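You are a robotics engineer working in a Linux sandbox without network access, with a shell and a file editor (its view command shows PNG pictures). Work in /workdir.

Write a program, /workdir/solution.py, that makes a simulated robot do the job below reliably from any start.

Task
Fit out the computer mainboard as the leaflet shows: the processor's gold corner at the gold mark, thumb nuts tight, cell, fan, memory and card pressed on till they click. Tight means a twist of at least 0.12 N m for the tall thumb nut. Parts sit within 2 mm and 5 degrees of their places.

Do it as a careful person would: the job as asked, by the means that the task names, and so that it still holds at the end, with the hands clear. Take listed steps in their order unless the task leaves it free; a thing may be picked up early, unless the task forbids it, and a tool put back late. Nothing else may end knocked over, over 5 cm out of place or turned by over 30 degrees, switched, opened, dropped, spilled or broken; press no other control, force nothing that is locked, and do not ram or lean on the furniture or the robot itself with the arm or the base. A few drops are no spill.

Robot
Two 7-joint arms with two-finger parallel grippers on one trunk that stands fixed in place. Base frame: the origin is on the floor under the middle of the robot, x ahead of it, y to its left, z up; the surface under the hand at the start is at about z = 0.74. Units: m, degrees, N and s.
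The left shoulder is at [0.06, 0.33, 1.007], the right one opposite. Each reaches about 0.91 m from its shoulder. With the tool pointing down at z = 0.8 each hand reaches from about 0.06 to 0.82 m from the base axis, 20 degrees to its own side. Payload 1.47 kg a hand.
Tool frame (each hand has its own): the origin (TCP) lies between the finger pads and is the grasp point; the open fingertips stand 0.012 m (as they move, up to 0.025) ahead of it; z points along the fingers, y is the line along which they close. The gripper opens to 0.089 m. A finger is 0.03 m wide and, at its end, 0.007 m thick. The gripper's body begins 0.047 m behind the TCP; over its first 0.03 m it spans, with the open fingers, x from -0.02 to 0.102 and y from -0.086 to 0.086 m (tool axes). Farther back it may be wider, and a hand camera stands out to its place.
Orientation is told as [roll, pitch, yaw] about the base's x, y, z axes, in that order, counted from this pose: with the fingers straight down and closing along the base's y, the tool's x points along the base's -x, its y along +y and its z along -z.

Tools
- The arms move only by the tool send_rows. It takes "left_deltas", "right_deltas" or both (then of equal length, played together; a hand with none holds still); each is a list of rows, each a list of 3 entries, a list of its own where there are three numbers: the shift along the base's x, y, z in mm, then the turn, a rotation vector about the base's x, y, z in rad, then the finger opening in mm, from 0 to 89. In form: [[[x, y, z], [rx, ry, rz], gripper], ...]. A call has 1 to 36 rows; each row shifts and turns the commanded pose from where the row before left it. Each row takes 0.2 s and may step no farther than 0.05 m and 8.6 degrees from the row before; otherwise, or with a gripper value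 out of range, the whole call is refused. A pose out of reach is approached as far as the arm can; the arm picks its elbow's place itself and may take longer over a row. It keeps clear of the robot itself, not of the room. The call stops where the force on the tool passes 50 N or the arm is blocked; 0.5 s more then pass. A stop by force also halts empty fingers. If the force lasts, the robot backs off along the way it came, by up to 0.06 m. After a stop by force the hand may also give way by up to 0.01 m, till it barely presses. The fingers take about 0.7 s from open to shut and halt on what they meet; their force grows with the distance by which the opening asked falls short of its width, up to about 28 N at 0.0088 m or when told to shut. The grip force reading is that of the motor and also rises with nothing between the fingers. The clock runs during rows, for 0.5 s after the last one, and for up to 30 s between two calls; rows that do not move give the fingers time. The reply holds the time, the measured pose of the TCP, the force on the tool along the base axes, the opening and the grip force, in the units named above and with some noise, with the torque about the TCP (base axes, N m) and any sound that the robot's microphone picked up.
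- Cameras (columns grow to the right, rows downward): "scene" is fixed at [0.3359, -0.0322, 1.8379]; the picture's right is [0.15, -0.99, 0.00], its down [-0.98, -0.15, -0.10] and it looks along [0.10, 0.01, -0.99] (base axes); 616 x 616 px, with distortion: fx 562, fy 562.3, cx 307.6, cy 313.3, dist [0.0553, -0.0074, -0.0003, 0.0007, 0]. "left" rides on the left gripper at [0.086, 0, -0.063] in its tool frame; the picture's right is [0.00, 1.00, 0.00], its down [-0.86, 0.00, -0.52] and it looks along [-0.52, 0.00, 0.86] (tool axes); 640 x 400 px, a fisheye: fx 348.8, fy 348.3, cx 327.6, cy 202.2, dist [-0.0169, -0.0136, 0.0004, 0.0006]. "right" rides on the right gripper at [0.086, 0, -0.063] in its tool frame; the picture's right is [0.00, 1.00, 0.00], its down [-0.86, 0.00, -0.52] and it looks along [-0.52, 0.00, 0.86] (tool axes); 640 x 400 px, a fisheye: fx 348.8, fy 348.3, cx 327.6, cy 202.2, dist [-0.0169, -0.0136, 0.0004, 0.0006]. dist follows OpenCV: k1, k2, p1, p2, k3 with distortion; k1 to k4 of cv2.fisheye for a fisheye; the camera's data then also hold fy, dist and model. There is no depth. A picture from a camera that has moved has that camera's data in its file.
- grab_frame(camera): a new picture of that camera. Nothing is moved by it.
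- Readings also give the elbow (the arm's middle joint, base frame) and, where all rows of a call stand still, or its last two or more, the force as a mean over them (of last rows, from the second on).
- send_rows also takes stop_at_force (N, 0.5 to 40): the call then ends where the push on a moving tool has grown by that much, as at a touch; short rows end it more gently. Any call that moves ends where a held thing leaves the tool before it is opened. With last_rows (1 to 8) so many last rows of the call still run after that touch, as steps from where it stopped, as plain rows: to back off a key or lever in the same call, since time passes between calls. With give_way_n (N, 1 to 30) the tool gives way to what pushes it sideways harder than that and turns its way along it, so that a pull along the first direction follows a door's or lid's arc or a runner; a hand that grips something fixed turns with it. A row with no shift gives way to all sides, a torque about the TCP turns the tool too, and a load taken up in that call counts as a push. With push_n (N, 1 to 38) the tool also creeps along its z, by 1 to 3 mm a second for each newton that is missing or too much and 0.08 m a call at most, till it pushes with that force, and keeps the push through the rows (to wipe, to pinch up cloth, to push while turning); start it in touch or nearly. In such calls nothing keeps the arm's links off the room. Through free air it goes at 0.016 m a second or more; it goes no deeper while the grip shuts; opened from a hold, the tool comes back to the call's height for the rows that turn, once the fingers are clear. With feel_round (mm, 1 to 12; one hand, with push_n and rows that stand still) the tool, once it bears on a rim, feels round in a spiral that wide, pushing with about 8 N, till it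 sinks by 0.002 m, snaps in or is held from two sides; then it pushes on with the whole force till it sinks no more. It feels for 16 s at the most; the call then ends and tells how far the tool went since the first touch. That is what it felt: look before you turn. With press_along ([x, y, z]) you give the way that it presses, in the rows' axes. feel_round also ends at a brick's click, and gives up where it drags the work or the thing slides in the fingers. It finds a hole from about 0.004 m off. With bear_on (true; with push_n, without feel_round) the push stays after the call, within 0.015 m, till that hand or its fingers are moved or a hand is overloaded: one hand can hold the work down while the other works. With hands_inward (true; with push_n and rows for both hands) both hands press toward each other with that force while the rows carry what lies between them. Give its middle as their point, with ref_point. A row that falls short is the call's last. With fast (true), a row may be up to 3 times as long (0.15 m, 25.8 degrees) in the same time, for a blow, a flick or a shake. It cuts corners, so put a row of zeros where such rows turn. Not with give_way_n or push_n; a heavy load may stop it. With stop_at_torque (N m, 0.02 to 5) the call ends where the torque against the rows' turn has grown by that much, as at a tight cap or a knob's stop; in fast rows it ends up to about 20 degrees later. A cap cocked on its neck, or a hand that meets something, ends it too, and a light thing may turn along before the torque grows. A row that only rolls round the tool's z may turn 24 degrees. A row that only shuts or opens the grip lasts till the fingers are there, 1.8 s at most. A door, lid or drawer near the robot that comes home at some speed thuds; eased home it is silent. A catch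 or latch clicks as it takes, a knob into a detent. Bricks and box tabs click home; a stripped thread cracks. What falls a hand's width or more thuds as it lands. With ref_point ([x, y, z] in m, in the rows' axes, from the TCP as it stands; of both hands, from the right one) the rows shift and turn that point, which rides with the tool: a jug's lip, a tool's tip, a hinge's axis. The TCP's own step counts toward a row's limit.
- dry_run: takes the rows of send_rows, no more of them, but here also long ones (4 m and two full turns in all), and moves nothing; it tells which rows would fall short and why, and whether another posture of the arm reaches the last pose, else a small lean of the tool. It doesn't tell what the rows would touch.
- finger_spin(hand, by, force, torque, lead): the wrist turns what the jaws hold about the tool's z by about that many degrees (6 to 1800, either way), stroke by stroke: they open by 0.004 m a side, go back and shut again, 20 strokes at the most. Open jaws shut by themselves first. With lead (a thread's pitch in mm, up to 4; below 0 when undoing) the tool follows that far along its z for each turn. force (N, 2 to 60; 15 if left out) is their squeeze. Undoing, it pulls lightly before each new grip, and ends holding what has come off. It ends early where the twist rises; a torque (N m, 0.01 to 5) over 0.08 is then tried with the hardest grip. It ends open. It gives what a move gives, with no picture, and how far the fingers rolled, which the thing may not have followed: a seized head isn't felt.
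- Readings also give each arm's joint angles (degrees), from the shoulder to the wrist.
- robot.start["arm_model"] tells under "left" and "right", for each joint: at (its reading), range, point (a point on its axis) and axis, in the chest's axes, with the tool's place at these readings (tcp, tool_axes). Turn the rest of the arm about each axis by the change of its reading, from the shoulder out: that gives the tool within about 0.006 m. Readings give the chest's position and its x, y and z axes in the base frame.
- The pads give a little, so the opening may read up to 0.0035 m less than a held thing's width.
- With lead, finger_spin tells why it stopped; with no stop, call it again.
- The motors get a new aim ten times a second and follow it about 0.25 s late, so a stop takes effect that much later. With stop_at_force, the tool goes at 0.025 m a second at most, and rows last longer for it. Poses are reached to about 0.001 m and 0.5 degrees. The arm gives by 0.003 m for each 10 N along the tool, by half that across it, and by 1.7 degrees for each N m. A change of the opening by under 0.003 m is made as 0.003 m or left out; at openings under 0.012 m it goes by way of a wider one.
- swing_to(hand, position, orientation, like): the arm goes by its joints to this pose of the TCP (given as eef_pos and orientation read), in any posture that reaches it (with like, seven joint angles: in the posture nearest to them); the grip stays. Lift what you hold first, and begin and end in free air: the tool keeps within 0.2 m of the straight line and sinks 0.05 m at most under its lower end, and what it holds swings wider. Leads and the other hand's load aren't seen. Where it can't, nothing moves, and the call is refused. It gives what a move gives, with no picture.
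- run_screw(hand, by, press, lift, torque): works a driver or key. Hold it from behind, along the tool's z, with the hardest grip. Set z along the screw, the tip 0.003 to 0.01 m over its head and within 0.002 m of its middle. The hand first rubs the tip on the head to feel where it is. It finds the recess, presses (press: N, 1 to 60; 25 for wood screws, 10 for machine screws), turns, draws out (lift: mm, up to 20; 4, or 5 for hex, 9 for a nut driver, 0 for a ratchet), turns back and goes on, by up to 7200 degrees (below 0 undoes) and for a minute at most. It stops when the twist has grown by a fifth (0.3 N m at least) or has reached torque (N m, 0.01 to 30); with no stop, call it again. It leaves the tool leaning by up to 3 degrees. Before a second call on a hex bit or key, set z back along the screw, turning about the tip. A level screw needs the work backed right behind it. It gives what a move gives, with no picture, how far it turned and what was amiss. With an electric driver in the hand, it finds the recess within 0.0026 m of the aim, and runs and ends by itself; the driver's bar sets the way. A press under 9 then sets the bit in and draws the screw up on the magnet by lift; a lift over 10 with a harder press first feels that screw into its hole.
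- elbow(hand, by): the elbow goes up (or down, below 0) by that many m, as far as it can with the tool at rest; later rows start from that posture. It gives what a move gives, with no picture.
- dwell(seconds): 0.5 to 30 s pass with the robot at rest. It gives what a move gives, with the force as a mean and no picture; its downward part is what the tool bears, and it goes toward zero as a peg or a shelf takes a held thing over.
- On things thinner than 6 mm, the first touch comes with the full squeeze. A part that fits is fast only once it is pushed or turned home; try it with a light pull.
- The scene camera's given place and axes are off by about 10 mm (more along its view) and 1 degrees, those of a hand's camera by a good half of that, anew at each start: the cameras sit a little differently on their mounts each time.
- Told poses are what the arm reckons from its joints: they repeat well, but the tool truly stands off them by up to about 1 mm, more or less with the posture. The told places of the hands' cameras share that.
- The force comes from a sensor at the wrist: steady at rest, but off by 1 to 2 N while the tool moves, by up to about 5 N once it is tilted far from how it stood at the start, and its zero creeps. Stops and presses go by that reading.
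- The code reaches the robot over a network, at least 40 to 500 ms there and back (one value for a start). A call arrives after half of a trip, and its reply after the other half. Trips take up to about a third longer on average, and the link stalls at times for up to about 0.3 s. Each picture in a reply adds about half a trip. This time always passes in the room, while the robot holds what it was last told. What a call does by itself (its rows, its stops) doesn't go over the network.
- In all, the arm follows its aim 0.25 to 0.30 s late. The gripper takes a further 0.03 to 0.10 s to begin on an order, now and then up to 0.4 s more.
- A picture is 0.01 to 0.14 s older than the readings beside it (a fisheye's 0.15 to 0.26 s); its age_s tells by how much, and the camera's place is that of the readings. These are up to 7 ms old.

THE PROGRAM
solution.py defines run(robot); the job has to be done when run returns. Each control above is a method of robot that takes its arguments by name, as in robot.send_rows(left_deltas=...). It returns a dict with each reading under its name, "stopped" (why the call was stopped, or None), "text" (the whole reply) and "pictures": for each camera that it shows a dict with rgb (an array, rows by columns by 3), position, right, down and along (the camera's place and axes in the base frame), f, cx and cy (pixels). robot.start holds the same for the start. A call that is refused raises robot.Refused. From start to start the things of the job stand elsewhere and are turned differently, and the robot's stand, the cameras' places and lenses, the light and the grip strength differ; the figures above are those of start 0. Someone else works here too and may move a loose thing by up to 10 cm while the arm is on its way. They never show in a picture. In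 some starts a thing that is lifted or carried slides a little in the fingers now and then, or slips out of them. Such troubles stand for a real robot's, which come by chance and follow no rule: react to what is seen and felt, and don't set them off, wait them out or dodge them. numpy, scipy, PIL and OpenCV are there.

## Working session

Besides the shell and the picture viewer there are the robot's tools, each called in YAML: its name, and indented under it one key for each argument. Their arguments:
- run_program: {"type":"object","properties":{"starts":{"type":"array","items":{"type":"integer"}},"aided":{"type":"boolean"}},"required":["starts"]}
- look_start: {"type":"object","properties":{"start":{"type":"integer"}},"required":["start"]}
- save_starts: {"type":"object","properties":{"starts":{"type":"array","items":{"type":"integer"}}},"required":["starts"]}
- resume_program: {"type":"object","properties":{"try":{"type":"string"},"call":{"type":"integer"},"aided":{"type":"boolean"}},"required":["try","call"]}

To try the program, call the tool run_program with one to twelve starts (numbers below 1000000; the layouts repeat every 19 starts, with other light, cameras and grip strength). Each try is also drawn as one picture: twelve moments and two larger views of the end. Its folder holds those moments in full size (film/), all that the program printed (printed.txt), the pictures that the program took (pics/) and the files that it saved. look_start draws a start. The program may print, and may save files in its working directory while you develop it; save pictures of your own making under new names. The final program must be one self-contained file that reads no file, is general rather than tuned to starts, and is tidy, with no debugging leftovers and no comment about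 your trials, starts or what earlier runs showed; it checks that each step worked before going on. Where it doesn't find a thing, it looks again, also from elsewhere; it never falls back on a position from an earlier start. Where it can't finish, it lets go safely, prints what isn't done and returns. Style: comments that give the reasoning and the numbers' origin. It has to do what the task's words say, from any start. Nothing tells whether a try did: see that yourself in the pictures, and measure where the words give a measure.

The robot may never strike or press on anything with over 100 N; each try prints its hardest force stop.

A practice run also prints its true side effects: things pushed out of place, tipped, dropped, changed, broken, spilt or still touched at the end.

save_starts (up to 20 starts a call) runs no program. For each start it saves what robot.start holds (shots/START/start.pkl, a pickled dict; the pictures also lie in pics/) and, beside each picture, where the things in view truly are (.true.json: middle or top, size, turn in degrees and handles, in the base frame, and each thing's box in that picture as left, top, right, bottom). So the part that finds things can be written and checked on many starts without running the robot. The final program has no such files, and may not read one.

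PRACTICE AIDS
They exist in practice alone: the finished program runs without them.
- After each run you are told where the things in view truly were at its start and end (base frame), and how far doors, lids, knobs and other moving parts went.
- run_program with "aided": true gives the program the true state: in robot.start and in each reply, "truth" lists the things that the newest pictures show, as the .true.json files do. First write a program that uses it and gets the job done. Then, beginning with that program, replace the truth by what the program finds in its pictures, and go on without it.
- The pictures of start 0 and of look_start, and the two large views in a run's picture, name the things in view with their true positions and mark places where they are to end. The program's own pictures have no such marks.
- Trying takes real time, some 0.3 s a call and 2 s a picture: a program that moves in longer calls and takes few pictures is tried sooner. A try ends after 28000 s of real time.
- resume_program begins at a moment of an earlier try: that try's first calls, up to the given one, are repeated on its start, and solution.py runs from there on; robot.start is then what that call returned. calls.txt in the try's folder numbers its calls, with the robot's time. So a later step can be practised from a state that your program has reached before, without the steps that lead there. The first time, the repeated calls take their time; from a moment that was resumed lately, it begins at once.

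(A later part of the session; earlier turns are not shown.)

```bash
cd /workdir; sed -n 1,300p src/80_job.py
```

```text
# ---------------------------------------------------------------------------
# The job
# ---------------------------------------------------------------------------


class Seat:
    """Where the parts of a kind go on the board, and four heights of their foot there: clear of
    all that is in the way, low enough to have entered, where it is let go, and at home.
    A part that is pressed home while it is held gets at most this push (N)."""

    def __init__(self, places, clear, entered, release, home, push=0):
        self.places = [np.array(place, float) for place in places]
        self.clear, self.entered, self.release, self.home, self.push = clear, entered, release, home, push


# In the leaflet's order. The heights come from lowering each part till it touches. The fan clicks
# at about 19 N, a stick at 12 to 19 N and the card at 5 N; from 27 N on, they slide in the fingers.
SEATS = {
    PROCESSOR: Seat([SOCKET], 8, 6.8, 3.1, 3.1),
    CELL: Seat([HOLDER], 7, 4.2, 2.2, 1),
    SPACER: Seat(STUDS, 28.5, 20, 4, 0),
    SINK: Seat([SOCKET], 24, 12, 7.4, 7.4),
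    NUT: Seat(STUDS, 28.5, 22, 18.7, 13.7),
    FAN: Seat([SOCKET], 49, 44.5, 41, 41, push=30),
    STICK: Seat([(x, 21.4) for x in MEMORY_SLOTS], 15, 10.5, 1, 1, push=21),
    CARD: Seat([(-22, CARD_SLOT)], 12, 5, 0.7, 0.7, push=21),
}

# Big and plain things come first, so that they are blanked out when the small ones are sought.
SEARCH_ORDER = LEAFLET, PEG_MAT, CLIP_MAT, STICK, CARD, FAN, SINK, PROCESSOR, NUT, CELL, SPACER
# Small parts are first sought within this distance of the peg mat, on which they are laid out.
NEAR_PEG_MAT = {PROCESSOR: 120, NUT: 270, CELL: 110, SPACER: 280}
CONVINCING = 8  # the least evidence for a find

# Places for the hand cameras that together cover the table. The fingers hide a part of each
# picture, so when something is missing, the table is looked over again from shifted places.
SURVEY = np.array([(740, 60), (770, 400), (600, 360), (440, 420), (440, 270), (360, 120),
                   (750, -270), (600, -240), (470, -270), (440, -180), (360, -40)])
SURVEY_SHIFTS = np.array([(50, -70), (-60, 70), (0, 0)])
OVER_THE_BOARD = (-25, 75), (-25, -75), (-100, 0)  # from its middle; they look behind all its tall parts
PERCHES = 4, 16, 24, 34, 46, 58, 72  # heights over the table at which a fallen part may come to rest

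# Offsets (mm) at which a part is tried in turn; the seats take a part from about 0.7 mm off.
TRIALS = [(0, 0), (0, 0), (0, 0), *circle(0, 0, 0.9, 4), *circle(0, 0, 1.8, 6)]
ATTEMPTS = 16  # for each part

PITCH = 0.8  # mm a turn; the studs are M5


class Unfinished(Exception):
    """The job can't go on."""


class Job:
    def __init__(self, robot):
        self.scene = Scene()
        self.arms = left, right = Arm(robot, 'left'), Arm(robot, 'right')
        left.partner, right.partner = right, left
        self.free = {kind: list(seat.places) for kind, seat in SEATS.items()}  # the places not yet filled
        self.doubted = []  # finds that a closer look didn't bear out
        self.lost = []  # things to be looked for, each where it was last known to be
        self.upset = set()  # the kinds of which one may have toppled
        self.board_views = {}  # the board as it looked before the present kind of part was brought to it

    # -- Getting about --------------------------------------------------------

    def room(self, arm, tools):
        """The least room round the hand and its load at each of these poses."""
        obstacles = np.concatenate([self.scene.solids(), arm.partner.solids_at(arm.partner.pose)])
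        return gaps(arm.solids_at(np.asarray(tools)), obstacles).min((1, 2))

    def travel(self, arm, goal):
        """Goes up, swings across at the least height that leaves room all the way, and comes down."""
        ways = []
        for z in np.arange(min(arm.pose[2, 3], goal[2, 3], 1080), 1100, 20):
            start = arm.raised(arm.pose, z)
            first, last = arm.chain.solve([start, arm.raised(goal, z)])
            if np.isfinite(last).all():
                path = np.linspace(np.where(np.isnan(first), arm.joints, first), last, 30)
                ways.append((self.room(arm, arm.chain.forward(path)[0]).min(), start, path))
                if ways[-1][0] > 14:
                    break
        room, start, path = max(ways, key=lambda way: way[0], default=(0, None, None))
        if room > 3 and apart(start, arm.pose)[0] > 1:
            arm.move(start)
        # The robot refuses a swing that strays far from the straight line; a third of it doesn't.
        if room <= 3 or not (arm.swing(path[-1]) or all(map(arm.swing, path[9::10]))):
            raise Setback(f'the {arm.name} arm has no free way')
        arm.move(goal)

    def park(self, arm):
        if apart(arm.pose, arm.parking)[0] > 10:
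            self.travel(arm, arm.parking)

    def look_down(self, x, y, z=1000.0, arm=None):
        """A picture from over this place, or from as near as the arm on that side gets."""
        arm = arm or self.arms[bool(y < 0)]
        self.park(arm.partner)
        arm.jaws = 20.0  # at this opening the fingers hide the least
        # Farther to the right, the forearm would come near the wall beside the table.
        self.travel(arm, arm.raised(overhead(np.clip(x, 330, 780), np.clip(y, -300, 560), z), 0))
        return arm.look()

    def looks(self, places, z=1000.0, arm=None):
        """Pictures from over those of these places that can be got to, each under its place's number."""
        views = {}
        for number, place in enumerate(places):
            with contextlib.suppress(Setback):
                views[number] = self.look_down(*place, z, arm)
        return views

    # -- Calibrating ----------------------------------------------------------

    def calibrate(self, arm):
        """Finds the board, and from it how the camera really sits on this hand."""
        side = 1 if arm.name == 'left' else -1
        for x, y in (560, 30 + 40 * side), (660, 30 + 40 * side), (620, 30 - 60 * side), (520, 30 + 160 * side):
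            with contextlib.suppress(Setback):
                if self.calibrate_from(arm, self.look_down(x, y, 1080, arm)):
                    return
        raise Unfinished('the mainboard was not found')

    def calibrate_from(self, arm, overview):
        board = board_in(overview)
        if board is None:
            return False
        views, sightings = [overview], [(overview.tool, inv(overview.pose) @ board)]
        arm.camera.mount, board = hand_and_eye(sightings, levelled(board))
        self.scene.board = levelled(board)
        # Turning the tool tells where the camera sits, and shifting it tells how it is turned.
        for yaw, aside in (45, 35), (130, -35), (-130, 35), (-45, -35):
            out = board[:2, 3] + (-25, aside) - arm.chain.shoulder[:2]
            place = arm.chain.shoulder[:2] + out * min(1, 660 / norm(out))
            with contextlib.suppress(Setback):
                self.travel(arm, shift(*place, TABLE_Z + TRAY + 95) @ hand(np.degrees(np.arctan2(out[1], out[0])) + yaw))
            view = arm.look()
            seen = board_near(view, board, 24)
            if seen is not None:
                views.append(view)
                sightings.append((view.tool, inv(view.pose) @ seen))
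                arm.camera.mount, board = hand_and_eye(sightings, board)
        if len(views) < 4:
            return False
        # The pictures tell heights to only about 2 mm; a touch tells them far better.
        too_high = self.touch_table(arm, bare_spots(views, board)) - TABLE_Z
        board, agreement = polish(arm.camera, views, shift(z=too_high) @ levelled(board))
        if agreement > 0.6:
            arm.camera.balance = arm.camera.balance * colour_balance(views, board)
            arm.count_heights_from(too_high)
            self.scene.board = levelled(board)
        return agreement > 0.6

    def touch_table(self, arm, spots):
        """The table's height as this arm reads it."""
        for spot in spots[:30:6]:
            arm.jaws = 0.0
            touching = shift(*spot) @ hand(0) @ shift(z=-tip_z(0))
            self.travel(arm, shift(z=60) @ touching)
            if not arm.steer(shift(z=5) @ touching, pace=3, stop_at_force=5):
                arm.send(arm.still(12), push_n=4)
            height = arm.pose[2, 3] - tip_z(0)
            arm.move(shift(z=60) @ touching)
            if abs(height - TABLE_Z) < 2.5:  # else something lies there; the cell is the thinnest, at 3.2 mm
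                return height
        return TABLE_Z

    # -- Keeping track of things ----------------------------------------------

    def missing(self, kind):
        return (len(self.free[kind]) if kind in SEATS else 1) > len(self.scene.loose(kind))

    def note(self, thing):
        """Adds a find to the scene if it is convincing, and tells whether it is."""
        convincing = thing is not None and thing.evidence > CONVINCING
        if convincing:
            self.scene.things.append(self.scene.settle(thing) if thing.kind in SEATS else thing)
        return convincing

    def find(self, kind, views, areas):
        """Finds one more such thing on the table, in the first of these areas that has one."""
        known = self.scene.known() + [thing for thing in self.doubted if thing.kind is kind]
        rests = kind.on_table if kind in self.upset else kind.rests
        return any(self.note(search(kind, rests, views, self.scene.floor, known, *area)) for area in areas)

    def look_over_board(self):
        return self.looks(self.scene.board[:2, 3] + OVER_THE_BOARD, arm=self.arms[0])

    def find_on_board(self, kind):
        """Finds such a part on the board, where it is told from the clutter by being new."""
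        views = self.look_over_board()
        for number, view in views.items():
            view.earlier = self.board_views.get(number)
        known = [thing for thing in self.scene.known() + self.doubted if thing.kind is kind]
        return self.note(best_of(search(kind, kind.on_board, views.values(), level(TABLE_Z + height), known,
                                        place_of(self.scene.board), 190) for height in PERCHES))

    def survey(self, places):
        """Looks the table over from these places, and finds whatever is missing from the scene."""
        views = self.looks(places).values()
        board = place_of(self.scene.board)
        for kind in SEARCH_ORDER:
            areas = [(board + (190, 0, 0), 200)] if kind is LEAFLET else [(board, 700)]
            if kind in NEAR_PEG_MAT:
                areas[:0] = [(place_of(mat.pose), NEAR_PEG_MAT[kind] + more)
                             for mat in self.scene.loose(PEG_MAT) for more in (0, 150)]
            while self.missing(kind) and self.find(kind, views, areas):
                pass

    def seek(self, thing):
        """Looks for a thing that is no longer where it was, and may have fallen or rolled away."""
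        kind, place = thing.kind, thing.middle
        self.upset.add(kind)
        if self.missing(kind) and norm(place[:2] - self.scene.board[:2, 3]) < 170:
            self.find_on_board(kind)
        if self.missing(kind):
            views = self.looks(place[:2] + [(-20, 50), (-20, -50)], 980).values()
            self.find(kind, views, [(place, 60), (place, 150), (place, 260)])

    def examine(self, arm, thing, tool):
        """The thing as it shows from beside this grip and from over it, or None if it is gone."""
        kind, hover = thing.kind, shift(z=HOVER) @ tool
        beside = (tool @ shift(*aside, -70) for aside in ((0, 45), (0, -45), (30, 0), (-30, 0)))
        self.travel(arm, next((pose for pose in beside if arm.reaches(pose)[0] and self.room(arm, [pose])[0] > 10), hover))
        views = [arm.look()]
        arm.move(shift(z=max(0, arm.aim[2, 3] - hover[2, 3])) @ hover, hover)
        views.append(arm.look())
        known = self.scene.known(but=thing)
        if thing.rest.on_board:
            known = [other for other in known if other.kind is kind]
            return search(kind, kind.on_board, views, level(thing.foot[2]), known, thing.foot, CLOSE_BY, thing)
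        rests = kind.rests if thing.rest in kind.rests else kind.on_table
        near = search(kind, rests, views, self.scene.floor, known, thing.foot, CLOSE_BY, thing)
        if near and near.share > 0.6:
            return near
        # Someone may have moved it, by 100 mm at the most.
        far = search(kind, rests, views, self.scene.floor, known, thing.foot, 130)
        return best_of([near, far if far and far.share > 0.55 else None])

    def sight_board(self, arm, view):
        """Brings the board's pose up to date from this picture."""
        bare = view.without(self.scene.fitted() + ([arm.held] if arm.load else []))
        board = levelled(self.scene.board)
        seen, agreement = refine(BOARD, [bare], board, [5, 5, 0.5, 0.1, 0.1, 3], (10, 6, 4, 3, 2))
        if agreement < 0.4:
            seen = board_near(bare, board, 110)
            if seen is None:
                raise Setback('the mainboard does not show where it was')
        self.scene.board = seen

    def sight_load(self, arm, own, foreign=None):
        """Brings the held thing's pose in the hand up to date, from this hand's picture and perhaps
        one of the other's. Returns the thing's pose as that other arm reckons it, since the two
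        differ by about a millimetre."""
        shape, pads = arm.load.kind.shape, shift(z=tip_z(arm.grip.width) - 4)
        foreign = foreign and foreign.without([arm], 0)

        def fit(x, z, pitch):
            def in_tool(change):
                return pads @ step(change[:6] + (x, 0, z, 0, pitch, 0)) @ inv(pads) @ arm.load.pose

            sightings = [(own, shape, lambda change: inv(arm.camera.mount) @ in_tool(change))]
            if foreign:
                sightings.append((foreign, shape, lambda change: inv(foreign.pose) @ shift(*change[6:]) @ arm.pose @ in_tool(change)))
            # The pads leave the thing free to slide and turn only in their own plane.
            change, counts = adjust(sightings, [1.5, 0.3, 2 if foreign else 0.7, 0.4, 2, 0.4, 0.8, 0.8, 0.8])
            return share(counts) - 0.03 * any((x, z, pitch)), in_tool(change), shift(*change[6:])

        # One picture can't tell a slide along the fingers from one across them; two can, even a long one.
        slides = [(0, 0, 0), *(5 * np.eye(3)), *(-5 * np.eye(3))] if foreign else [(0, 0, 0)]
        _, arm.load.pose, mismatch = max((fit(*slide) for slide in slides), key=lambda found: found[0])
        return mismatch @ arm.held.pose

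    def show_load(self, arm):
        """Holds the part upright before the other hand's camera, which sees from the side how it sits."""
        helper, side = arm.partner, 1 if arm.name == 'right' else -1
        tool = turn(z=-yaw_of(inv(arm.load.pose))) @ inv(arm.load.pose)
        tool[:3, 3] = 450, -30 * side, 865
        self.travel(arm, tool)
        helper.jaws = 20.0
        self.travel(helper, shift(450, 95 * side, 840) @ hand(-90 * side, 65))
        self.sight_load(arm, arm.look(), helper.look())
        helper.move(helper.aim @ shift(z=-40))
        self.park(helper)

    # -- Taking a part --------------------------------------------------------

    def easiest(self, things, only_aside=False):
        """Of these parts the one with the easiest plan, and that plan, or None."""
        best = None
        for thing in things:
            places = np.array([shift(*place, SEATS[thing.kind].release) for place in self.free[thing.kind]])
            plan = plan_for(self.scene, self.arms, thing, places, only_aside)
            if plan and (not best or plan.cost < best[1].cost):
                best = thing, plan
            if best and best[1].cost < DETOUR:
                break
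        return best
```

```bash
cd /workdir; sed -n 301,600p src/80_job.py
```

```text
    def choose(self, kind):
        """The part of this kind that is easiest to fit, or else one that is in its way, and its plan."""
        for again, offset in enumerate([None, *SURVEY_SHIFTS]):
            if again:
                # What has no plan may be a false find, so at first it is passed over.
                self.doubted = self.doubted + self.scene.loose(kind) if again == 1 else []
                self.scene.things = [thing for thing in self.scene.things if thing.kind is not kind]
                if kind in self.upset:
                    self.find_on_board(kind)
                if self.missing(kind):
                    self.survey(SURVEY + offset)
            parts = self.scene.loose(kind)
            neighbours = [thing for thing in self.scene.things if self.free.get(thing.kind) and thing.kind is not kind
                          and any(gaps(thing.solids, part.solids).min() < 35 for part in parts)]
            best = self.easiest(parts) or self.easiest(neighbours, only_aside=True)
            if best:
                return best
        raise Unfinished(f'the {kind.name} lies where neither hand can take it' if parts else f'no {kind.name} was found')

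    def pick_up(self, thing, plan):
        arm, grip, kind = plan.arm, plan.grip, thing.kind
        self.park(arm.partner)
        arm.jaws = grip.open
        seen = self.examine(arm, thing, plan.start @ grip.pose)
        self.scene.things.remove(thing)
        if not seen:
            self.doubted.append(thing)
            self.lost.append(thing)
            raise Setback(f'the {kind.name} is not where it was')
        part = Thing(kind, kind.aligned(self.scene.settle(seen).pose, plan.start))
        distance, angle = apart(part.pose, plan.start)
        free = np.isfinite(effort(arm, np.array([part.pose @ grip.pose]), gripper(grip.open, grip.width), self.scene.solids())[0])
        if not free and distance < 1 and angle < 8:
            part.pose = plan.start  # in a tight place, the planned grip is as good as the picture
        elif not free or distance > 8 or angle > 15:
            self.scene.things.append(seen)
            raise Setback(f'the {kind.name} lies otherwise than it seemed')
        tool = part.pose @ grip.pose
        blocked = arm.steer(shift(z=HOVER - 10) @ tool) or arm.steer(shift(z=8) @ tool, pace=3, stop_at_force=5)
        if not blocked and arm.steer(shift(z=-1.5 * grip.feel) @ tool, pace=0.6, stop_at_force=3):
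            blocked = arm.pose[2, 3] > tool[2, 3] + 3
            arm.move(shift(z=0.5) @ arm.pose)
        # No part weighs more than 2 N, so one that holds the hand back is caught on something.
        if blocked or not arm.take_hold(part, grip) or arm.move(shift(z=20) @ arm.aim, pace=4, stop_at_force=10):
            arm.release(grip.open)
            arm.move(shift(z=HOVER) @ tool)
            self.scene.snags.append(tool)
            self.lost.append(seen)
            raise Setback(f'the fingers did not get hold of the {kind.name}')
        arm.move(shift(z=HOVER - 20) @ arm.aim)

    def hand_over(self, giver, hold, given, taken):
        kind, taker = giver.load.kind, giver.partner
        self.travel(giver, given @ inv(giver.load.pose))
        self.sight_load(giver, giver.look())
        taker.jaws = hold.open
        tool = kind.aligned(giver.held.pose, taken) @ hold.pose
        self.travel(taker, tool @ shift(z=-80))
        taker.move(tool @ shift(z=-30))
        part = Thing(kind, kind.aligned(self.sight_load(giver, giver.look(), taker.look()), taken))
        tool = part.pose @ hold.pose
        taker.steer(tool @ shift(z=-20))
        if taker.steer(tool, pace=1.5, stop_at_force=5) or not taker.take_hold(part, hold):
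            taker.set_jaws(hold.open)
            raise Setback(f'the {taker.name} hand did not get hold of the {kind.name}')
        giver.release(giver.grip.open)
        giver.move(giver.aim @ shift(z=-30), pace=10)
        self.sight_load(taker, taker.look(), giver.look())
        giver.move(giver.aim @ shift(z=-50))
        self.park(giver)

    def put_down(self, arm, goal):
        """Lays the held thing on the table at this pose."""
        self.park(arm.partner)
        self.travel(arm, shift(z=HOVER) @ goal @ inv(arm.load.pose))
        self.sight_load(arm, arm.look())
        tool = goal @ inv(arm.load.pose)
        if not arm.steer(shift(z=8) @ tool, pace=3, stop_at_force=5):
            arm.steer(shift(z=-4) @ tool, pace=0.7, stop_at_force=3)
        self.lost.append(arm.held)  # it may yet roll or topple
        arm.leave(arm.grip.open)

    # -- Fitting a part -------------------------------------------------------

    def insert(self, arm, place):
        """Lowers the held part into its seat, given as a pose on the board, and lets go."""
        kind = arm.load.kind
        seat = SEATS[kind]

        def tool(height, offset=(0, 0)):
            return self.scene.board @ shift(*offset, height - place[2, 3]) @ place @ inv(arm.load.pose)

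        def foot():
            return (inv(self.scene.board) @ arm.held.pose)[2, 3]

        def sight():
            view = arm.look()
            self.sight_board(arm, view)
            self.sight_load(arm, view)

        doubtful = kind is STICK  # it is so long that a degree of tilt, which one camera misses, jams it
        for trial, offset in enumerate(TRIALS):
            if doubtful:
                self.show_load(arm)
                if trial and self.room_for_hand(arm, tool(seat.release)) < -1.5:
                    raise Setback(f'the {kind.name} has slid too far in the fingers')
            if doubtful or not trial:
                self.travel(arm, tool(seat.clear + 25))
                sight()
            arm.move(tool(seat.clear + 12))
            arm.steer(tool(seat.clear + 7))
            sight()
            arm.steer(tool(seat.clear + 3, offset))
            arm.steer(tool(seat.clear, offset))
            arm.steer(tool((seat.entered if seat.push else seat.release) - 1, offset), pace=0.7, stop_at_force=4)
            entered = foot() < seat.entered
            if entered and (not seat.push or arm.press(seat.push)):
                arm.leave(arm.grip.release)
                return
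            arm.move(shift(z=seat.clear + 3 - foot()) @ arm.pose, pace=3)
            doubtful = entered or trial % 4 == 1
        raise Setback(f'the {kind.name} does not go in')

    def room_for_hand(self, arm, tool):
        return gaps(solids(tool, gripper(arm.opening)), self.scene.solids()).min()

    def press_cell(self, arm, home):
        """The fingers that hold the cell would land on its holder, so it is pressed with their tips."""
        ways = choices([arm], CELL, [self.scene.board @ home], FINGERTIPS, self.scene.solids())
        if not ways:
            return False
        (_, grip), (_, cell) = min(ways.items(), key=lambda way: way[1][0])
        arm.jaws = 0.0
        self.travel(arm, shift(z=20) @ cell @ grip.pose)
        arm.steer(shift(z=4) @ cell @ grip.pose, pace=3, stop_at_force=5)
        clicked = arm.press(36)  # it clicks at about 20 N
        arm.move(shift(z=HOVER) @ cell @ grip.pose)
        return clicked

    def stroke_for(self, nut):
        """The arm and the tool's poses, 7.5 degrees apart and clockwise, for the best stroke at this nut."""
        best = np.inf, None, None, None
        turns = np.array([turn(z=-angle) for angle in np.arange(0, 360, 7.5)])
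        for arm, grip in itertools.product(self.arms, (grip for grip in GRIPS[NUT] if grip.use == FIT)):
            tools = nut @ turns @ grip.pose
            cost = effort(arm, tools, gripper(grip.open, grip.width), self.scene.solids())
            for first, count in itertools.product(range(len(turns)), (29, 23, 17, 13, 9, 6)):
                run = (first + np.arange(count)) % len(turns)
                total = cost[run].max() + grip.cost + 60 / count + (arm.pose[2, 3] > 950)
                if total < best[0]:
                    best = total, arm, grip, tools[run]
        if best[1] is None:
            raise Unfinished('neither hand can turn the thumb nut')
        return best[1:]

    def tighten(self, home):
        """Runs the nut down its stud and tightens it. The fingers stay at the height of its home."""
        arm, grip, tools = self.stroke_for(self.scene.board @ home)
        self.park(arm.partner)
        arm.jaws = grip.open
        before = self.scene.board
        self.travel(arm, shift(z=30) @ tools[0])
        self.sight_board(arm, arm.look())
        tools = self.scene.board @ inv(before) @ tools
        arm.steer(shift(z=19) @ tools[0])
        try:
            return not arm.steer(tools[0], pace=1.5, stop_at_force=5) and self.run_down(arm, grip, tools)
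        finally:
            arm.release(grip.open)
            arm.move(shift(z=HOVER) @ arm.pose)

    def run_down(self, arm, grip, tools):
        """Turns the nut stroke by stroke, and tells whether the twist has stopped three in a row."""
        upright = tools[0, 2, 2] < -0.999
        turned, stops = 0.0, 0
        while turned < 9 * 360:  # its 5 mm take a little over 6 turns
            arm.set_jaws(grip.shut)
            if abs(arm.opening - grip.width) > 3.5:
                return False
            # The twist is asked with a margin, and slowly, as the arm follows its stop 0.25 s late.
            pace = 3 if stops else 7.5 if not upright else 22.5 if turned < 5 * 360 else 15
            angle = min(7.5 * (len(tools) - 1), 35 * pace)
            start, axis = arm.pose, arm.aim if upright else arm.aim @ inv(grip.pose) @ shift(z=40)
            sinking = angle / 360 * PITCH
            stopped = arm.orbit(axis, -angle, -sinking, int(np.ceil(angle / pace)), stop_at_torque=0.2 if stops else 0.1)
            stops = stops + 1 if stopped else 0
            if stops == 3:
                return True
            if stopped:
                angle = (yaw_of(start) - yaw_of(arm.pose) + 20) % 360 - 20
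            turned += angle
            arm.set_jaws(grip.open)
            arm.orbit(arm.aim if upright else axis, angle, sinking, int(np.ceil(abs(angle) / (22.5 if upright else 7.5) + 1e-3)))
            if stopped or apart(arm.pose, tools[0])[0] > 1.2:
                arm.steer(tools[0])
        return False

    def shows_at_home(self, arm, kind, home):
        """Whether the part shows at home, from where the hand is or else from above."""
        x, y, _ = place_of(self.scene.board @ home)
        for look in arm.look, lambda: self.look_down(x - 30, y, 960, arm):
            with contextlib.suppress(Setback):
                view = look()
                self.sight_board(arm, view)
                wanted = self.scene.board @ home
                pose, agreement = refine(kind.shape, [view], wanted, [1.5, 1.5, 1, 1, 1, 2])
                distance, angle = apart(kind.aligned(pose, wanted), wanted)
                if agreement > 0.4 and distance < 2 and angle < 5:
                    return True
        return False

    def secure(self, arm, kind, home):
        """Does what is left to do to a part that has been let go in its seat, and tells whether it
        is fast there. A click or the twist tells that; otherwise a picture has to."""
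        for _ in range(3):
            with contextlib.suppress(Setback):
                if SEATS[kind].push or kind is CELL and self.press_cell(arm, home) or kind is NUT and self.tighten(home):
                    return True
        return self.shows_at_home(arm, kind, home)

    def attempt(self, kind):
        """Fits one more part of this kind and says so, or, if none lies well for that, lays one down anew."""
        thing, plan = self.choose(kind)
        self.pick_up(thing, plan)
        arm = plan.arm
        if not plan.final:
            self.put_down(arm, plan.goal)
            return False
        place = inv(self.scene.board) @ plan.goal
        if plan.handover:
            self.hand_over(arm, *plan.handover)
            arm = arm.partner
        self.insert(arm, place)
        home = shift(z=SEATS[kind].home - place[2, 3]) @ place
        if not self.secure(arm, kind, home):
            self.lost.append(Thing(kind, self.scene.board @ home))
            raise Setback(f'the {kind.name} has not stayed in its place')
        self.scene.mounted.append((kind, home))
        self.free[kind] = [free for free in self.free[kind] if norm(free - place[:2, 3]) > 3]
        return True

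    def free_hands(self):
        """Draws the hands apart, and lays down what they hold."""
        if apart(*(arm.pose for arm in self.arms))[0] < 150:
            for arm in sorted(self.arms, key=lambda arm: bool(arm.load)):
                arm.move(arm.pose @ shift(z=-60), pace=15)
        for arm in self.arms:
            if arm.load:
                self.put_down(arm, resting_place(self.scene, arm))

    def fit(self, kind):
        """Fits one more part of this kind, whatever goes wrong on the way."""
        for _ in range(ATTEMPTS):
            try:
                self.free_hands()
                while self.lost:
                    self.seek(self.lost.pop())
                if self.attempt(kind):
                    return
            except Setback as setback:
                print(f'{setback}; trying again')
                if isinstance(setback, Slipped):
                    self.lost.append(setback.thing)
        raise Unfinished(f'the {kind.name} could not be fitted')

    def work(self):
        for arm in reversed(self.arms):
            self.calibrate(arm)
        self.survey(SURVEY)
        for kind in SEATS:
            self.board_views = self.look_over_board()
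            while self.free[kind]:
                self.fit(kind)

    def withdraw(self):
        for arm in 2 * self.arms:  # twice, as one arm may bar the other's way
            with contextlib.suppress(Setback):
                self.free_hands()
                self.park(arm)


def run(robot):
    job = Job(robot)
    try:
        job.work()
    except Unfinished as reason:
        undone = ', '.join(f'{len(free)} x {kind.name}' for kind, free in job.free.items() if free)
        print(f'Stopped, as {reason}. Not done: {undone}')
    job.withdraw()
```

```bash
cd /workdir; cat devrun.py rv.py; cat lg; cat dev.py
```

```text
"""Development wrapper: runs the concatenated sources with logging, and can let parts fall on purpose."""
import os
os.environ['OMP_NUM_THREADS']='1'; os.environ['OPENBLAS_NUM_THREADS']='1'
import glob,sys,types,pickle,time,traceback,functools,json
import numpy as np, cv2
cv2.setNumThreads(1)
np.set_printoptions(precision=1,suppress=True,linewidth=200)
SRC=''.join(open(f).read() for f in sorted(glob.glob('/workdir/src/*.py')))
open('snapshot.py','w').write(SRC)
M=types.ModuleType('main'); sys.modules['main']=M; exec(compile(SRC,os.path.abspath('snapshot.py'),'exec'),M.__dict__)
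from main import *
from rec import Rec,log
CFG=json.load(open('/workdir/inject.json'))
try: START=int(os.getcwd().split('start')[-1].split('_')[0])
except ValueError: START=0
RNG=np.random.default_rng(START+CFG.get('seed',0))
NAMES={PROCESSOR:'processor',CELL:'coin cell',SPACER:'nylon spacer',SINK:'finned heat sink',NUT:'tall thumb nut',FAN:'square fan',STICK:'memory stick',CARD:'network card'}
S=types.SimpleNamespace(r=None,job=None,last=None,stack=[],views=[],drop=None,tightened=0)
def ps(p): return '%s yaw %.1f tilt %.1f'%(place_of(p).round(1),yaw_of(p),tilt_of(p))
def tr(thing):
    T=[t for t in S.r.truth or [] if t['name']==NAMES.get(thing.kind)]
    if not T: return ''
    t=min(T,key=lambda t:norm(np.multiply(t['centre'],1000)-thing.middle))
    return ' TRUE-mid %s tilt %s yaw %s'%((np.multiply(t['centre'],1000)-thing.middle).round(1),t.get('tilt'),t.get('yaw'))
def ri(t): return (t.kind.rests+t.kind.on_table+t.kind.on_board).index(t.rest)
def ts(t): return 'None' if t is None else '%s %s share %.2f ev %.0f rest %d%s'%(t.kind.name,ps(t.pose),t.share,t.evidence,ri(t),'B'*t.rest.on_board)+tr(t)
def gname(kind,g): return 'g%d(%s w%.0f c%.1f)'%(GRIPS[kind].index(g),'FOSM'[g.use],g.width,g.cost)
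def wrap(owner,name,before=None,after=None):
    f=getattr(owner,name)
    @functools.wraps(f)
    def g(*a,**k):
        S.stack.append(name); t=time.process_time()
        try:
            if before: before(*a,**k)
            r=f(*a,**k)
        finally: S.stack.pop()
        S.cpu=time.process_time()-t
        if after: after(r,*a,**k)
        return r
    setattr(owner,name,g)
def keep(r,*a,**k): S.last=r
def seen(v,arm):
    j=S.job
    d=dict(n=S.r.n,arm=arm.name,tool=v.tool,pose=arm.pose,opening=v.opening,mount=arm.camera.mount,balance=arm.camera.balance,stack=list(S.stack),truth=S.r.truth,focus=v.focus,centre=v.centre,dist=v.dist,
        board=j.scene.board,loads={a.name:(a.load.kind.name,a.load.pose,GRIPS[a.load.kind].index(a.grip),a.pose,a.opening) for a in j.arms if a.load},
        things=[(t.kind.name,t.pose,ri(t)) for t in j.scene.things],mounted=[(k.name,p) for k,p in j.scene.mounted])
    with open('views.pkl','ab') as f: pickle.dump(d,f)

# ---- staged mishaps
swing=Arm.swing
def dropping_swing(arm,joints):
    if arm.load and S.drop is not None and 'put_down' not in S.stack:
        goal=arm.chain.forward(joints[None])[0][0]
        if S.drop[0]=='any' or norm(goal[:2,3]-S.job.scene.board[:2,3])<130:
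            part=S.drop[1]; S.drop=None; kind=arm.load.kind
            if swing(arm,arm.joints+part*(joints-arm.joints)):
                on=(unit((place_of(goal)-place_of(arm.pose))*[1,1,0])*8*(part<0.9)).tolist()
                log('@ DROP',kind.name,'at',place_of(inv(S.job.scene.board)@arm.held.pose))
                S.r.send_rows(**{arm.name+'_deltas':[[on,[0,0,0],arm.jaws]]+[[on,[0,0,0],min(arm.grip.width+20,88)]]*4})
                arm.aim=shift(*np.multiply(on,5))@arm.aim
                arm.send(arm.still(4))
    return swing(arm,joints)
Arm.swing=dropping_swing
fit=Job.fit
def fit_or_skip(j,kind):
    p=CFG.get('p',0); p=p.get(kind.name,p.get('*',0)) if isinstance(p,dict) else p
    S.drop=(('board',RNG.uniform(0.45,1)) if RNG.random()<CFG.get('board',0.7) else ('any',RNG.uniform(0.1,0.7))) if RNG.random()<p else None
    try: fit(j,kind)
    except Unfinished as e:
        if not CFG.get('skip'): raise
        log('@ GIVEUP',kind.name,e); j.withdraw(); j.free[kind].pop(); j.lost.clear(); j.doubted=[]
        for t in j.scene.loose(kind)[len(j.free[kind]):]:
            t.kind=copy.copy(kind); j.scene.things.remove(t); t.kind=kind; j.scene.mounted.append((kind,inv(j.scene.board)@t.pose))
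Job.fit=fit_or_skip
if 'order' in CFG:
    def work(j):
        for arm in reversed(j.arms): j.calibrate(arm)
        j.survey(SURVEY)
        for name,count in CFG['order'][START%len(CFG['order'])]:
            kind=[k for k in SEATS if k.name==name][0]; j.board_views=j.look_over_board()
            for _ in range(count): j.fit(kind)
    Job.work=work
tighten=Job.tighten
def some_tighten(j,home):
    if S.tightened>=CFG.get('tighten',99): return True
    r=tighten(j,home); S.tightened+=bool(r); return r
Job.tighten=some_tighten

wrap(M,'adjust',after=keep); wrap(Arm,'look',after=seen)
wrap(M,'polish',after=lambda r,c,*a:log('@ polish',ps(r[0]),'%.2f'%r[1],place_of(inv(STATED_MOUNT)@c.mount)))
wrap(Job,'touch_table',after=lambda r,*a:log('@ table %.2f'%r))
wrap(Job,'calibrate',before=lambda j,a:log('@ calibrate',a.name))
wrap(Job,'note',after=lambda r,j,t:log('@ note',r,ts(t)) if t else None)
wrap(Job,'find',after=lambda r,j,k,*a:log('@ find',k.name,r,'%.0fs'%S.cpu) if not r or S.cpu>10 else None)
wrap(Job,'find_on_board',after=lambda r,j,k:log('@ find_on_board',k.name,r,'%.0fs'%S.cpu))
wrap(Job,'look_over_board')
wrap(Job,'survey',before=lambda j,p:log('@ survey',len(p)))
wrap(Job,'seek',before=lambda j,t:log('@ seek',t.kind.name,t.middle))
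def chosen(r,j,kind):
    t,p=r; kind=t.kind; log('@ PLAN',kind.name,t.middle,p.arm.name,gname(kind,p.grip),'> '+gname(kind,p.handover[0]) if p.handover else '','' if p.final else 'STAGE','cost %.1f'%p.cost,'to',place_of(inv(j.scene.board)@p.goal),'%.0fs'%S.cpu,time.strftime('%H:%M:%S'))
wrap(Job,'choose',after=chosen)
wrap(Job,'examine',after=lambda r,j,a,t,h:log('@ examine',ts(r),'moved',None if r is None else r.middle-t.middle))
wrap(Job,'sight_board',after=lambda r,j,a,v:log('@ board',ps(j.scene.board),'%.2f of %d'%(share(S.last[1]),S.last[1][0][0]),S.last[0]))
def before_load(j,a,*v): S.before=a.load.pose
def after_load(r,j,a,*v):
    pads=shift(z=tip_z(a.grip.width)-4); d=inv(pads)@a.load.pose@inv(S.before)@pads
    n,m=matches(v[0],a.load.kind.shape,inv(a.camera.mount)@a.load.pose)
    log('@ load%d'%len(v),place_of(d),np.degrees(turn_between(np.eye(4),d)),'%d/%d'%(m,n),'foot',ps(inv(j.scene.board)@a.held.pose),tr(a.held))
wrap(Job,'sight_load',before=before_load,after=after_load)
wrap(Arm,'take_hold',after=lambda r,a,t,g:log('@ hold',r,'%.1f of %.1f'%(a.opening,g.width),place_of(a.load.pose@g.pose) if r else ''))
def foot(a): return ps(inv(S.job.scene.board)@a.held.pose) if a.load else ''
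wrap(Arm,'press',before=lambda a,l:log('@ press from',foot(a)),after=lambda r,a,l:log('@ pressed',r,foot(a)))
wrap(Arm,'release',before=lambda a,o:log('@ release',foot(a)))
wrap(Arm,'steer',after=lambda r,a,p,**k:log('@ lowered',r,foot(a)) if 'insert' in S.stack and k.get('stop_at_force') else None)
wrap(Job,'stroke_for',after=lambda r,j,n:log('@ stroke',r[0].name,gname(NUT,r[1]),len(r[2])))
wrap(Job,'shows_at_home',after=lambda r,j,a,k,p:log('@ IN PLACE',k.name,r,S.last[0],'%d/%d'%tuple(S.last[1][0][::-1]),tr(Thing(k,j.scene.board@p))))
wrap(Job,'attempt',after=lambda r,j,k:log('@ DONE',k.name) if r else None)
wrap(Job,'tighten',after=lambda r,*a:log('@ tightened',r))
M.print=lambda *a:(log('@ PRINT',*a),print(*a))
for n in ('pick_up','hand_over','put_down','insert','press_cell','tighten','show_load'): wrap(Job,n,before=lambda *a,n=n:log('@',n))
def told(e,*a): Exception.__init__(e,*a); log('@ setback',*a)
Setback.__init__=told
init=Job.__init__
def new(j,robot): S.job=j; init(j,robot)
Job.__init__=new
def run(robot):
    S.r=Rec(robot); t=time.time(); pickle.dump({k:v for k,v in robot.start.items() if k!='pictures'},open('start.pkl','wb'))
    try: M.run(S.r)
    except Exception: log('@ CRASH',traceback.format_exc()); print(traceback.format_exc()[-600:])
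    log('@ END left:',{k.name:len(f) for k,f in S.job.free.items() if f},'calls',S.r.n,'%.0f s wall, %.0f s cpu'%(time.time()-t,time.process_time()),'%d MB'%(__import__('resource').getrusage(0).ru_maxrss/1024))
"""views of a development run, rebuilt offline"""
import os
os.environ['OMP_NUM_THREADS']='1'; os.environ['OPENBLAS_NUM_THREADS']='1'
from dev import *
KS={k.name:k for k in vars(main).values() if isinstance(k,Kind)}
def rdir(r):
    a,b=str(r).split('_'); return '/workdir/runs/%03d_start%s'%(int(a),b)
def recs(r):
    out=[]
    with open(rdir(r)+'/views.pkl','rb') as f:
        while True:
            try: out.append(pickle.load(f))
            except EOFError: break
    files=sorted((p for p in glob.glob(rdir(r)+'/pics/*.png') if not os.path.basename(p).startswith('000_')),key=lambda p:int(os.path.basename(p).split('_')[0]))
    for d,p in zip(out,files):
        d['file']=p; assert d['arm'] in p
    return out[:len(files)]
def view(d,mount=None,balance=None):
    c=Camera(); c.mount=d['mount'] if mount is None else mount; c.balance=d['balance'] if balance is None else balance
    v=View(dict(rgb=np.array(Image.open(d['file']).convert('RGB')),f=d['focus'][0],fy=d['focus'][1],cx=d['centre'][0],cy=d['centre'][1],dist=d['dist']),d['tool'],d['opening'],c)
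    v.d=d; return v
def scene(d):
    s=Scene(); s.board=d['board']; s.things=[Thing(KS[n],p,(KS[n].rests+KS[n].on_table+KS[n].on_board)[r]) for n,p,r in d['things']]; s.mounted=[(KS[n],p) for n,p in d['mounted']]; return s
def near(R,n): return min(R,key=lambda d:abs(d['n']-n))
class Fake: pass
def arms(r):
    f=Fake(); f.start=pickle.load(open(rdir(r)+'/start.pkl','rb')); return Arm(f,'left'),Arm(f,'right')
def lab(im,t): 
    im=np.ascontiguousarray(im); cv2.putText(im,t,(3,14),0,0.5,(255,255,0)); return im
if __name__=='__main__':
    R=recs(sys.argv[1]); ds=[near(R,int(n)) for n in sys.argv[2:]]
    save('/workdir/v/rv.png',tile([lab(view(d).raw,'%d %s %s'%(d['n'],d['arm'],'/'.join(d['stack']))) for d in ds],2 if len(ds)>1 else 1))
#!/bin/bash
# lg run[_startN] [from] [to]
r=${1%%_*}; s=${1#*_}; [ "$s" = "$1" ] && s='*'
f=$(ls -d /workdir/runs/$(printf %03d $r)_start$s | head -1)/log.txt
grep -v '^#[0-9]* pic' $f | sed -e 's/send_ //; s/ rows / /; s/, /,/g; s/([0-9.]*s)$//; s/ t=[0-9]*//; s/stop_at_force/F/; s/ 0deg//; s/  */ /g; s/\[ /[/g; s/ \]/]/g' | sed -e "${NOQ:-s/ q \[[^]]*\]//}" | grep -E "${G:-.}" | cut -c1-${W:-220} | sed -n "${2:-1},${3:-\$}p"
import glob,pickle,sys,copy,time
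src=''.join(open(f).read() for f in sorted(glob.glob('/workdir/src/*.py')))
open('/workdir/main.py','w').write(src)
sys.path.insert(0,'/workdir')
from main import *
import main
from PIL import Image
np.set_printoptions(precision=2,suppress=True,linewidth=170)
def save(path,im): Image.fromarray(np.ascontiguousarray(np.clip(im,0,255).astype(np.uint8))).save(path)
def tile(ims,cols):
    h=max(i.shape[0] for i in ims); w=max(i.shape[1] for i in ims)
    W=np.zeros((h*((len(ims)+cols-1)//cols),w*cols,3),np.uint8)
    for j,i in enumerate(ims):
        if i.ndim==2: i=np.dstack([i]*3)
        W[(j//cols)*h:(j//cols)*h+i.shape[0],(j%cols)*w:(j%cols)*w+i.shape[1]]=np.clip(i,0,255)
    return W
def draw(view,items,scale=2,crop=None,size=None,label=''):
    """items: (shape,pose) in base frame; green=match, red=miss"""
    pts=[];res=[]
    for shape,pose in items:
        pieces,px,nr=view.outline(shape,inv(view.pose)@pose)
        if not len(pieces): continue
        off,st=view.edges_near(pieces,px,nr,2); ok=np.clip(st/CLEAR_EDGE-0.5,0,1)*np.clip(2-1.4*np.abs(off),0,1)>0.5
        res.append((px,nr,ok)); pts.append(px)
    x0,y0,x1,y1=0,0,640,400
    if crop is not None and pts:
        P=np.vstack(pts); c=(P.min(0)+P.max(0))/2; h=max((P.max(0)-P.min(0)).max()/2+crop,20)
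        x0,y0,x1,y1=int(c[0]-h),int(c[1]-h),int(c[0]-h)+int(2*h),int(c[1]-h)+int(2*h)
    if size: scale=size/(x1-x0)
    M=np.array([[scale,0,-x0*scale],[0,scale,-y0*scale]],float)
    im=cv2.warpAffine(view.raw,M,(int((x1-x0)*scale),int((y1-y0)*scale)),flags=cv2.INTER_CUBIC)
    for px,nr,ok in res:
        for p,n,o in zip(px,nr,ok):
            q=(p-[x0,y0])*scale; t=n[::-1]*[1,-1]*1.5
            cv2.line(im,tuple(np.int32((q-t)*16)),tuple(np.int32((q+t)*16)),(0,255,0) if o else (255,0,255),1,cv2.LINE_AA,4)
    cv2.putText(im,label,(3,14),0,0.45,(255,255,0))
    return im
from scipy.optimize import least_squares
def fitdims(make,p0,vp,reaches=(4,3,2,2),sig=2.0,fixed=()):
    """make(p)->Shape with constant piece count; vp: list of (view, pose)"""
    p=np.array(p0,float); p0=p.copy(); n0=len(make(p).pieces)
    for reach in reaches:
        S=make(p); base=S.pieces[:,0].copy(); J=[]
        for i in range(len(p)):
            for e in (0.01,-0.01):
                q=p.copy(); q[i]+=e; T=make(q)
                if len(T.pieces)==len(base): break
            J.append((T.pieces[:,0]-base)/e)
        J=np.array(J); key={tuple(pc.ravel()):i for i,pc in enumerate(S.pieces)}
        F=[]
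        for v,pose in vp:
            rel=inv(v.pose)@pose; pc,px,nr=v.outline(S,rel)
            if not len(pc): continue
            off,st=v.edges_near(pc,px,nr,reach); ok=st>CLEAR_EDGE; idx=np.array([key[tuple(a.ravel())] for a in pc])[ok]
            F.append((v,rel,idx,(px+off[:,None]*nr)[ok],nr[ok]))
        def f(d):
            P=base+np.einsum('i,inj->nj',d,J)
            return np.concatenate([np.sum((v.pixels(apply(rel,P[idx]))-e)*nr,1) for v,rel,idx,e,nr in F]+[(p+d-p0)/np.where(np.isin(np.arange(len(p)),fixed),0.001,sig)*0.3])
        r=least_squares(f,np.zeros(len(p)),loss='cauchy',f_scale=0.4); p=p+r.x
    return p,np.median(np.abs(r.fun)),len(r.fun)
def ortho(view,pose,x0,x1,y0,y1,res=0.25,grid=10,label=''):
    """plane z=0 of pose; x right, y up"""
    u,w=np.meshgrid(np.arange(x0,x1,res),np.arange(y1,y0,-res))
    P=apply(inv(view.pose)@pose,np.stack([u,w,0*u],-1)); px=view.pixels(P).astype(np.float32)
    im=cv2.remap(view.raw,px[...,0],px[...,1],cv2.INTER_CUBIC)
    if grid:
        for x in np.arange(np.ceil(x0/grid)*grid,x1,grid):
            for y in np.arange(np.ceil(y0/grid)*grid,y1,grid):
                c=(int(round((x-x0)/res)),int(round((y1-y)/res))); cv2.drawMarker(im,c,(255,0,255) if x and y else (0,255,255),cv2.MARKER_CROSS,4)
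    cv2.putText(im,label,(3,14),0,0.45,(255,255,0))
    return im
def zsweep(views,pose,x,y,r,z0,z1,dz=0.2):
    best=[]
    for z in np.arange(z0,z1,dz):
        ps=[ortho(v,pose@shift(z=z),x-r,x+r,y-r,y+r,0.3,0).astype(float) for v in views]
        ps=[p-p.mean((0,1)) for p in ps]; ps=np.array([p.ravel()/norm(p) for p in ps]); n=len(ps)
        best.append((round(((ps@ps.T).sum()-n)/(n*n-n),2),round(z,1)))
    m=max(b[0] for b in best)
    return m,round(np.mean([b[1] for b in best if b[0]==m]),1)
```

```bash
cd /workdir; for s in 96 97 100 101; do echo "=== $s"; G='@ (DROP|GIVEUP|DONE|setback|END|CRASH)' W=110 ./lg 24_$s | sed -e 's/^[0-9]* *//' | uniq -c | head -70; done
```

```text
=== 96
      1 @ DONE processor
      1 @ DONE cell
      4 @ DONE spacer
      1 @ DROP heat sink at [56.9 -17.1 56.6]
      1 @ setback the heat sink has slipped out of the fingers
      1 @ DONE heat sink
      1 @ DROP thumb nut at [-122.1 77.1 42.7]
      1 @ setback the thumb nut has slipped out of the fingers
      1 @ DONE thumb nut
      1 @ setback the thumb nut lies otherwise than it seemed
      1 @ DROP thumb nut at [12.3 -14.2 63.1]
      1 @ setback the thumb nut has slipped out of the fingers
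      1 @ setback the thumb nut lies otherwise than it seemed
      1 @ DONE thumb nut
      1 @ setback the thumb nut is not where it was
      1 @ DONE thumb nut
      1 @ setback the thumb nut lies otherwise than it seemed
      1 @ setback the thumb nut is not where it was
     12 @ setback the thumb nut lies otherwise than it seemed
      1 @ GIVEUP thumb nut the thumb nut could not be fitted
      1 @ DROP fan at [51.5 31.6 75.3]
      1 @ setback the fan has slipped out of the fingers
      1 @ setback the fingers did not get hold of the fan
      2 @ setback the fan lies otherwise than it seemed
      3 @ setback the fan is not where it was
      2 @ setback the fan lies otherwise than it seemed
      1 @ setback the fingers did not get hold of the fan
      1 @ setback the fan is not where it was
      1 @ setback the fan lies otherwise than it seemed
      1 @ setback the fingers did not get hold of the fan
      2 @ setback the fan lies otherwise than it seemed
      1 @ setback the fan is not where it was
      1 @ GIVEUP fan the fan could not be fitted
     10 @ setback the memory stick lies otherwise than it seemed
      1 @ DROP memory stick at [9.9 -73.9 106.5]
      1 @ setback the memory stick has slipped out of the fingers
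      2 @ setback the memory stick lies otherwise than it seemed
      1 @ setback the memory stick does not go in
      1 @ setback the memory stick lies otherwise than it seemed
      1 @ setback the memory stick does not go in
      1 @ GIVEUP memory stick the memory stick could not be fitted
     16 @ setback the memory stick lies otherwise than it seemed
      1 @ GIVEUP memory stick the memory stick could not be fitted
      1 @ GIVEUP card the card lies where neither hand can take it
      1 @ END left: {} calls 2062 4319 s wall,531 s cpu 256 MB
=== 97
      1 @ DONE processor
      1 @ setback the left arm was stopped in row 3 (left hand): the held thing left the tool; the commanded pose is n
      1 @ setback the cell has slipped out of the fingers
      4 @ setback the cell lies otherwise than it seemed
      1 @ setback the fingers did not get hold of the cell
      5 @ setback the cell lies otherwise than it seemed
      1 @ setback the cell is not where it was
      3 @ setback the cell lies otherwise than it seemed
      1 @ GIVEUP cell the cell could not be fitted
      1 @ DROP spacer at [-118.3 -153.3 36.4]
      1 @ setback the spacer has slipped out of the fingers
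      1 @ DONE spacer
      1 @ DROP spacer at [-95.3 -20.2 52.4]
      1 @ setback the spacer has slipped out of the fingers
      2 @ DONE spacer
      1 @ GIVEUP spacer the spacer lies where neither hand can take it
      1 @ DROP heat sink at [141.1 -152.8 49.]
      1 @ setback the heat sink has slipped out of the fingers
      1 @ DONE heat sink
      1 @ DROP thumb nut at [-33.2 -95.4 91.8]
      1 @ setback the thumb nut has slipped out of the fingers
      1 @ DONE thumb nut
      1 @ DROP thumb nut at [71.1 -130.8 90.2]
      1 @ setback the thumb nut has slipped out of the fingers
      1 @ DONE thumb nut
      1 @ DROP thumb nut at [17.8 1.6 79.3]
      1 @ setback the thumb nut has slipped out of the fingers
      7 @ setback the thumb nut lies otherwise than it seemed
      1 @ setback the fingers did not get hold of the thumb nut
      1 @ setback the thumb nut is not where it was
      6 @ setback the thumb nut lies otherwise than it seemed
      1 @ GIVEUP thumb nut the thumb nut could not be fitted
      1 @ setback the thumb nut lies otherwise than it seemed
      1 @ setback the thumb nut is not where it was
      3 @ setback the thumb nut lies otherwise than it seemed
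      1 @ setback the thumb nut is not where it was
      1 @ setback the thumb nut lies otherwise than it seemed
      1 @ setback the fingers did not get hold of the thumb nut
      1 @ setback the thumb nut lies otherwise than it seemed
      2 @ setback the thumb nut is not where it was
      2 @ setback the thumb nut lies otherwise than it seemed
      1 @ setback the thumb nut is not where it was
      1 @ GIVEUP thumb nut the thumb nut could not be fitted
      1 @ DROP fan at [189.5 64. 160.7]
      1 @ setback the fan has slipped out of the fingers
      1 @ DONE fan
      1 @ DONE memory stick
      2 @ setback the memory stick lies otherwise than it seemed
      1 @ DROP memory stick at [61.7 -5.5 66.3]
      1 @ setback the memory stick has slipped out of the fingers
      3 @ setback the memory stick lies otherwise than it seemed
      1 @ GIVEUP memory stick no memory stick was found
      1 @ DONE card
      1 @ END left: {} calls 1932 4201 s wall,659 s cpu 250 MB
=== 100
      1 @ DONE processor
      1 @ DROP cell at [142.4 -30.2 55.3]
      1 @ setback the cell has slipped out of the fingers
      1 @ GIVEUP cell the cell lies where neither hand can take it
      4 @ DONE spacer
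      1 @ DONE heat sink
      1 @ DROP thumb nut at [-6. -109.3 53.6]
      1 @ setback the thumb nut has slipped out of the fingers
      3 @ DONE thumb nut
      1 @ setback the thumb nut lies otherwise than it seemed
      1 @ setback the thumb nut is not where it was
      1 @ setback the fingers did not get hold of the thumb nut
     13 @ setback the thumb nut lies otherwise than it seemed
      1 @ GIVEUP thumb nut the thumb nut could not be fitted
      1 @ DROP fan at [-208.7 21.4 64.9]
      1 @ setback the fan has slipped out of the fingers
      1 @ DONE fan
      1 @ DONE memory stick
      1 @ DROP memory stick at [-127.7 57.4 55.5]
      1 @ setback the memory stick has slipped out of the fingers
      1 @ GIVEUP memory stick the memory stick lies where neither hand can take it
      1 @ DROP card at [-46. -55.3 78.6]
      1 @ setback the card has slipped out of the fingers
     15 @ setback the fingers did not get hold of the card
      1 @ GIVEUP card the card could not be fitted
      1 @ END left: {} calls 1354 3550 s wall,577 s cpu 216 MB
=== 101
      1 @ setback the fingers did not get hold of the processor
      1 @ DONE processor
      1 @ DROP cell at [-185.6 -30.4 51.7]
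      1 @ setback the cell has slipped out of the fingers
      1 @ DONE cell
      1 @ DROP spacer at [4.7 56.2 48.]
      1 @ setback the spacer has slipped out of the fingers
      1 @ DONE spacer
      1 @ DROP spacer at [-226.3 153.9 69.3]
      1 @ setback the spacer has slipped out of the fingers
      1 @ DONE spacer
      1 @ setback the spacer lies otherwise than it seemed
      2 @ DONE spacer
      1 @ DROP heat sink at [-1.8 24.3 47.6]
      1 @ setback the heat sink has slipped out of the fingers
      1 @ DONE heat sink
      1 @ DONE thumb nut
      1 @ DROP thumb nut at [-52.9 -42.6 75.7]
      1 @ setback the thumb nut has slipped out of the fingers
      1 @ DONE thumb nut
      1 @ DROP thumb nut at [103.1 -24.8 80.2]
      1 @ setback the thumb nut has slipped out of the fingers
      1 @ setback the memory stick is not where it was
      2 @ setback the thumb nut lies otherwise than it seemed
      2 @ setback the thumb nut is not where it was
      2 @ setback the thumb nut lies otherwise than it seemed
      1 @ DONE thumb nut
      3 @ setback the thumb nut lies otherwise than it seemed
      1 @ setback the fingers did not get hold of the thumb nut
      1 @ setback the thumb nut lies otherwise than it seemed
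      1 @ setback the fingers did not get hold of the thumb nut
      3 @ setback the thumb nut is not where it was
      2 @ setback the thumb nut lies otherwise than it seemed
      1 @ setback the fingers did not get hold of the thumb nut
      1 @ setback the thumb nut lies otherwise than it seemed
      2 @ setback the thumb nut is not where it was
      1 @ setback the thumb nut lies otherwise than it seemed
      1 @ GIVEUP thumb nut the thumb nut could not be fitted
      1 @ DONE fan
      1 @ setback the memory stick lies otherwise than it seemed
      1 @ DONE memory stick
      2 @ setback the memory stick lies otherwise than it seemed
      1 @ DROP memory stick at [154.2 -67.6 50.8]
      1 @ setback the memory stick has slipped out of the fingers
      1 @ setback the fingers did not get hold of the memory stick
      1 @ setback the memory stick lies otherwise than it seemed
      1 @ setback the fingers did not get hold of the memory stick
      5 @ setback the memory stick lies otherwise than it seemed
      1 @ setback the fingers did not get hold of the memory stick
      3 @ setback the memory stick lies otherwise than it seemed
      1 @ DONE memory stick
      1 @ DROP card at [-17.2 -84. 34.6]
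      1 @ setback the card has slipped out of the fingers
      1 @ DONE card
      1 @ END left: {} calls 1543 3563 s wall,438 s cpu 224 MB
```

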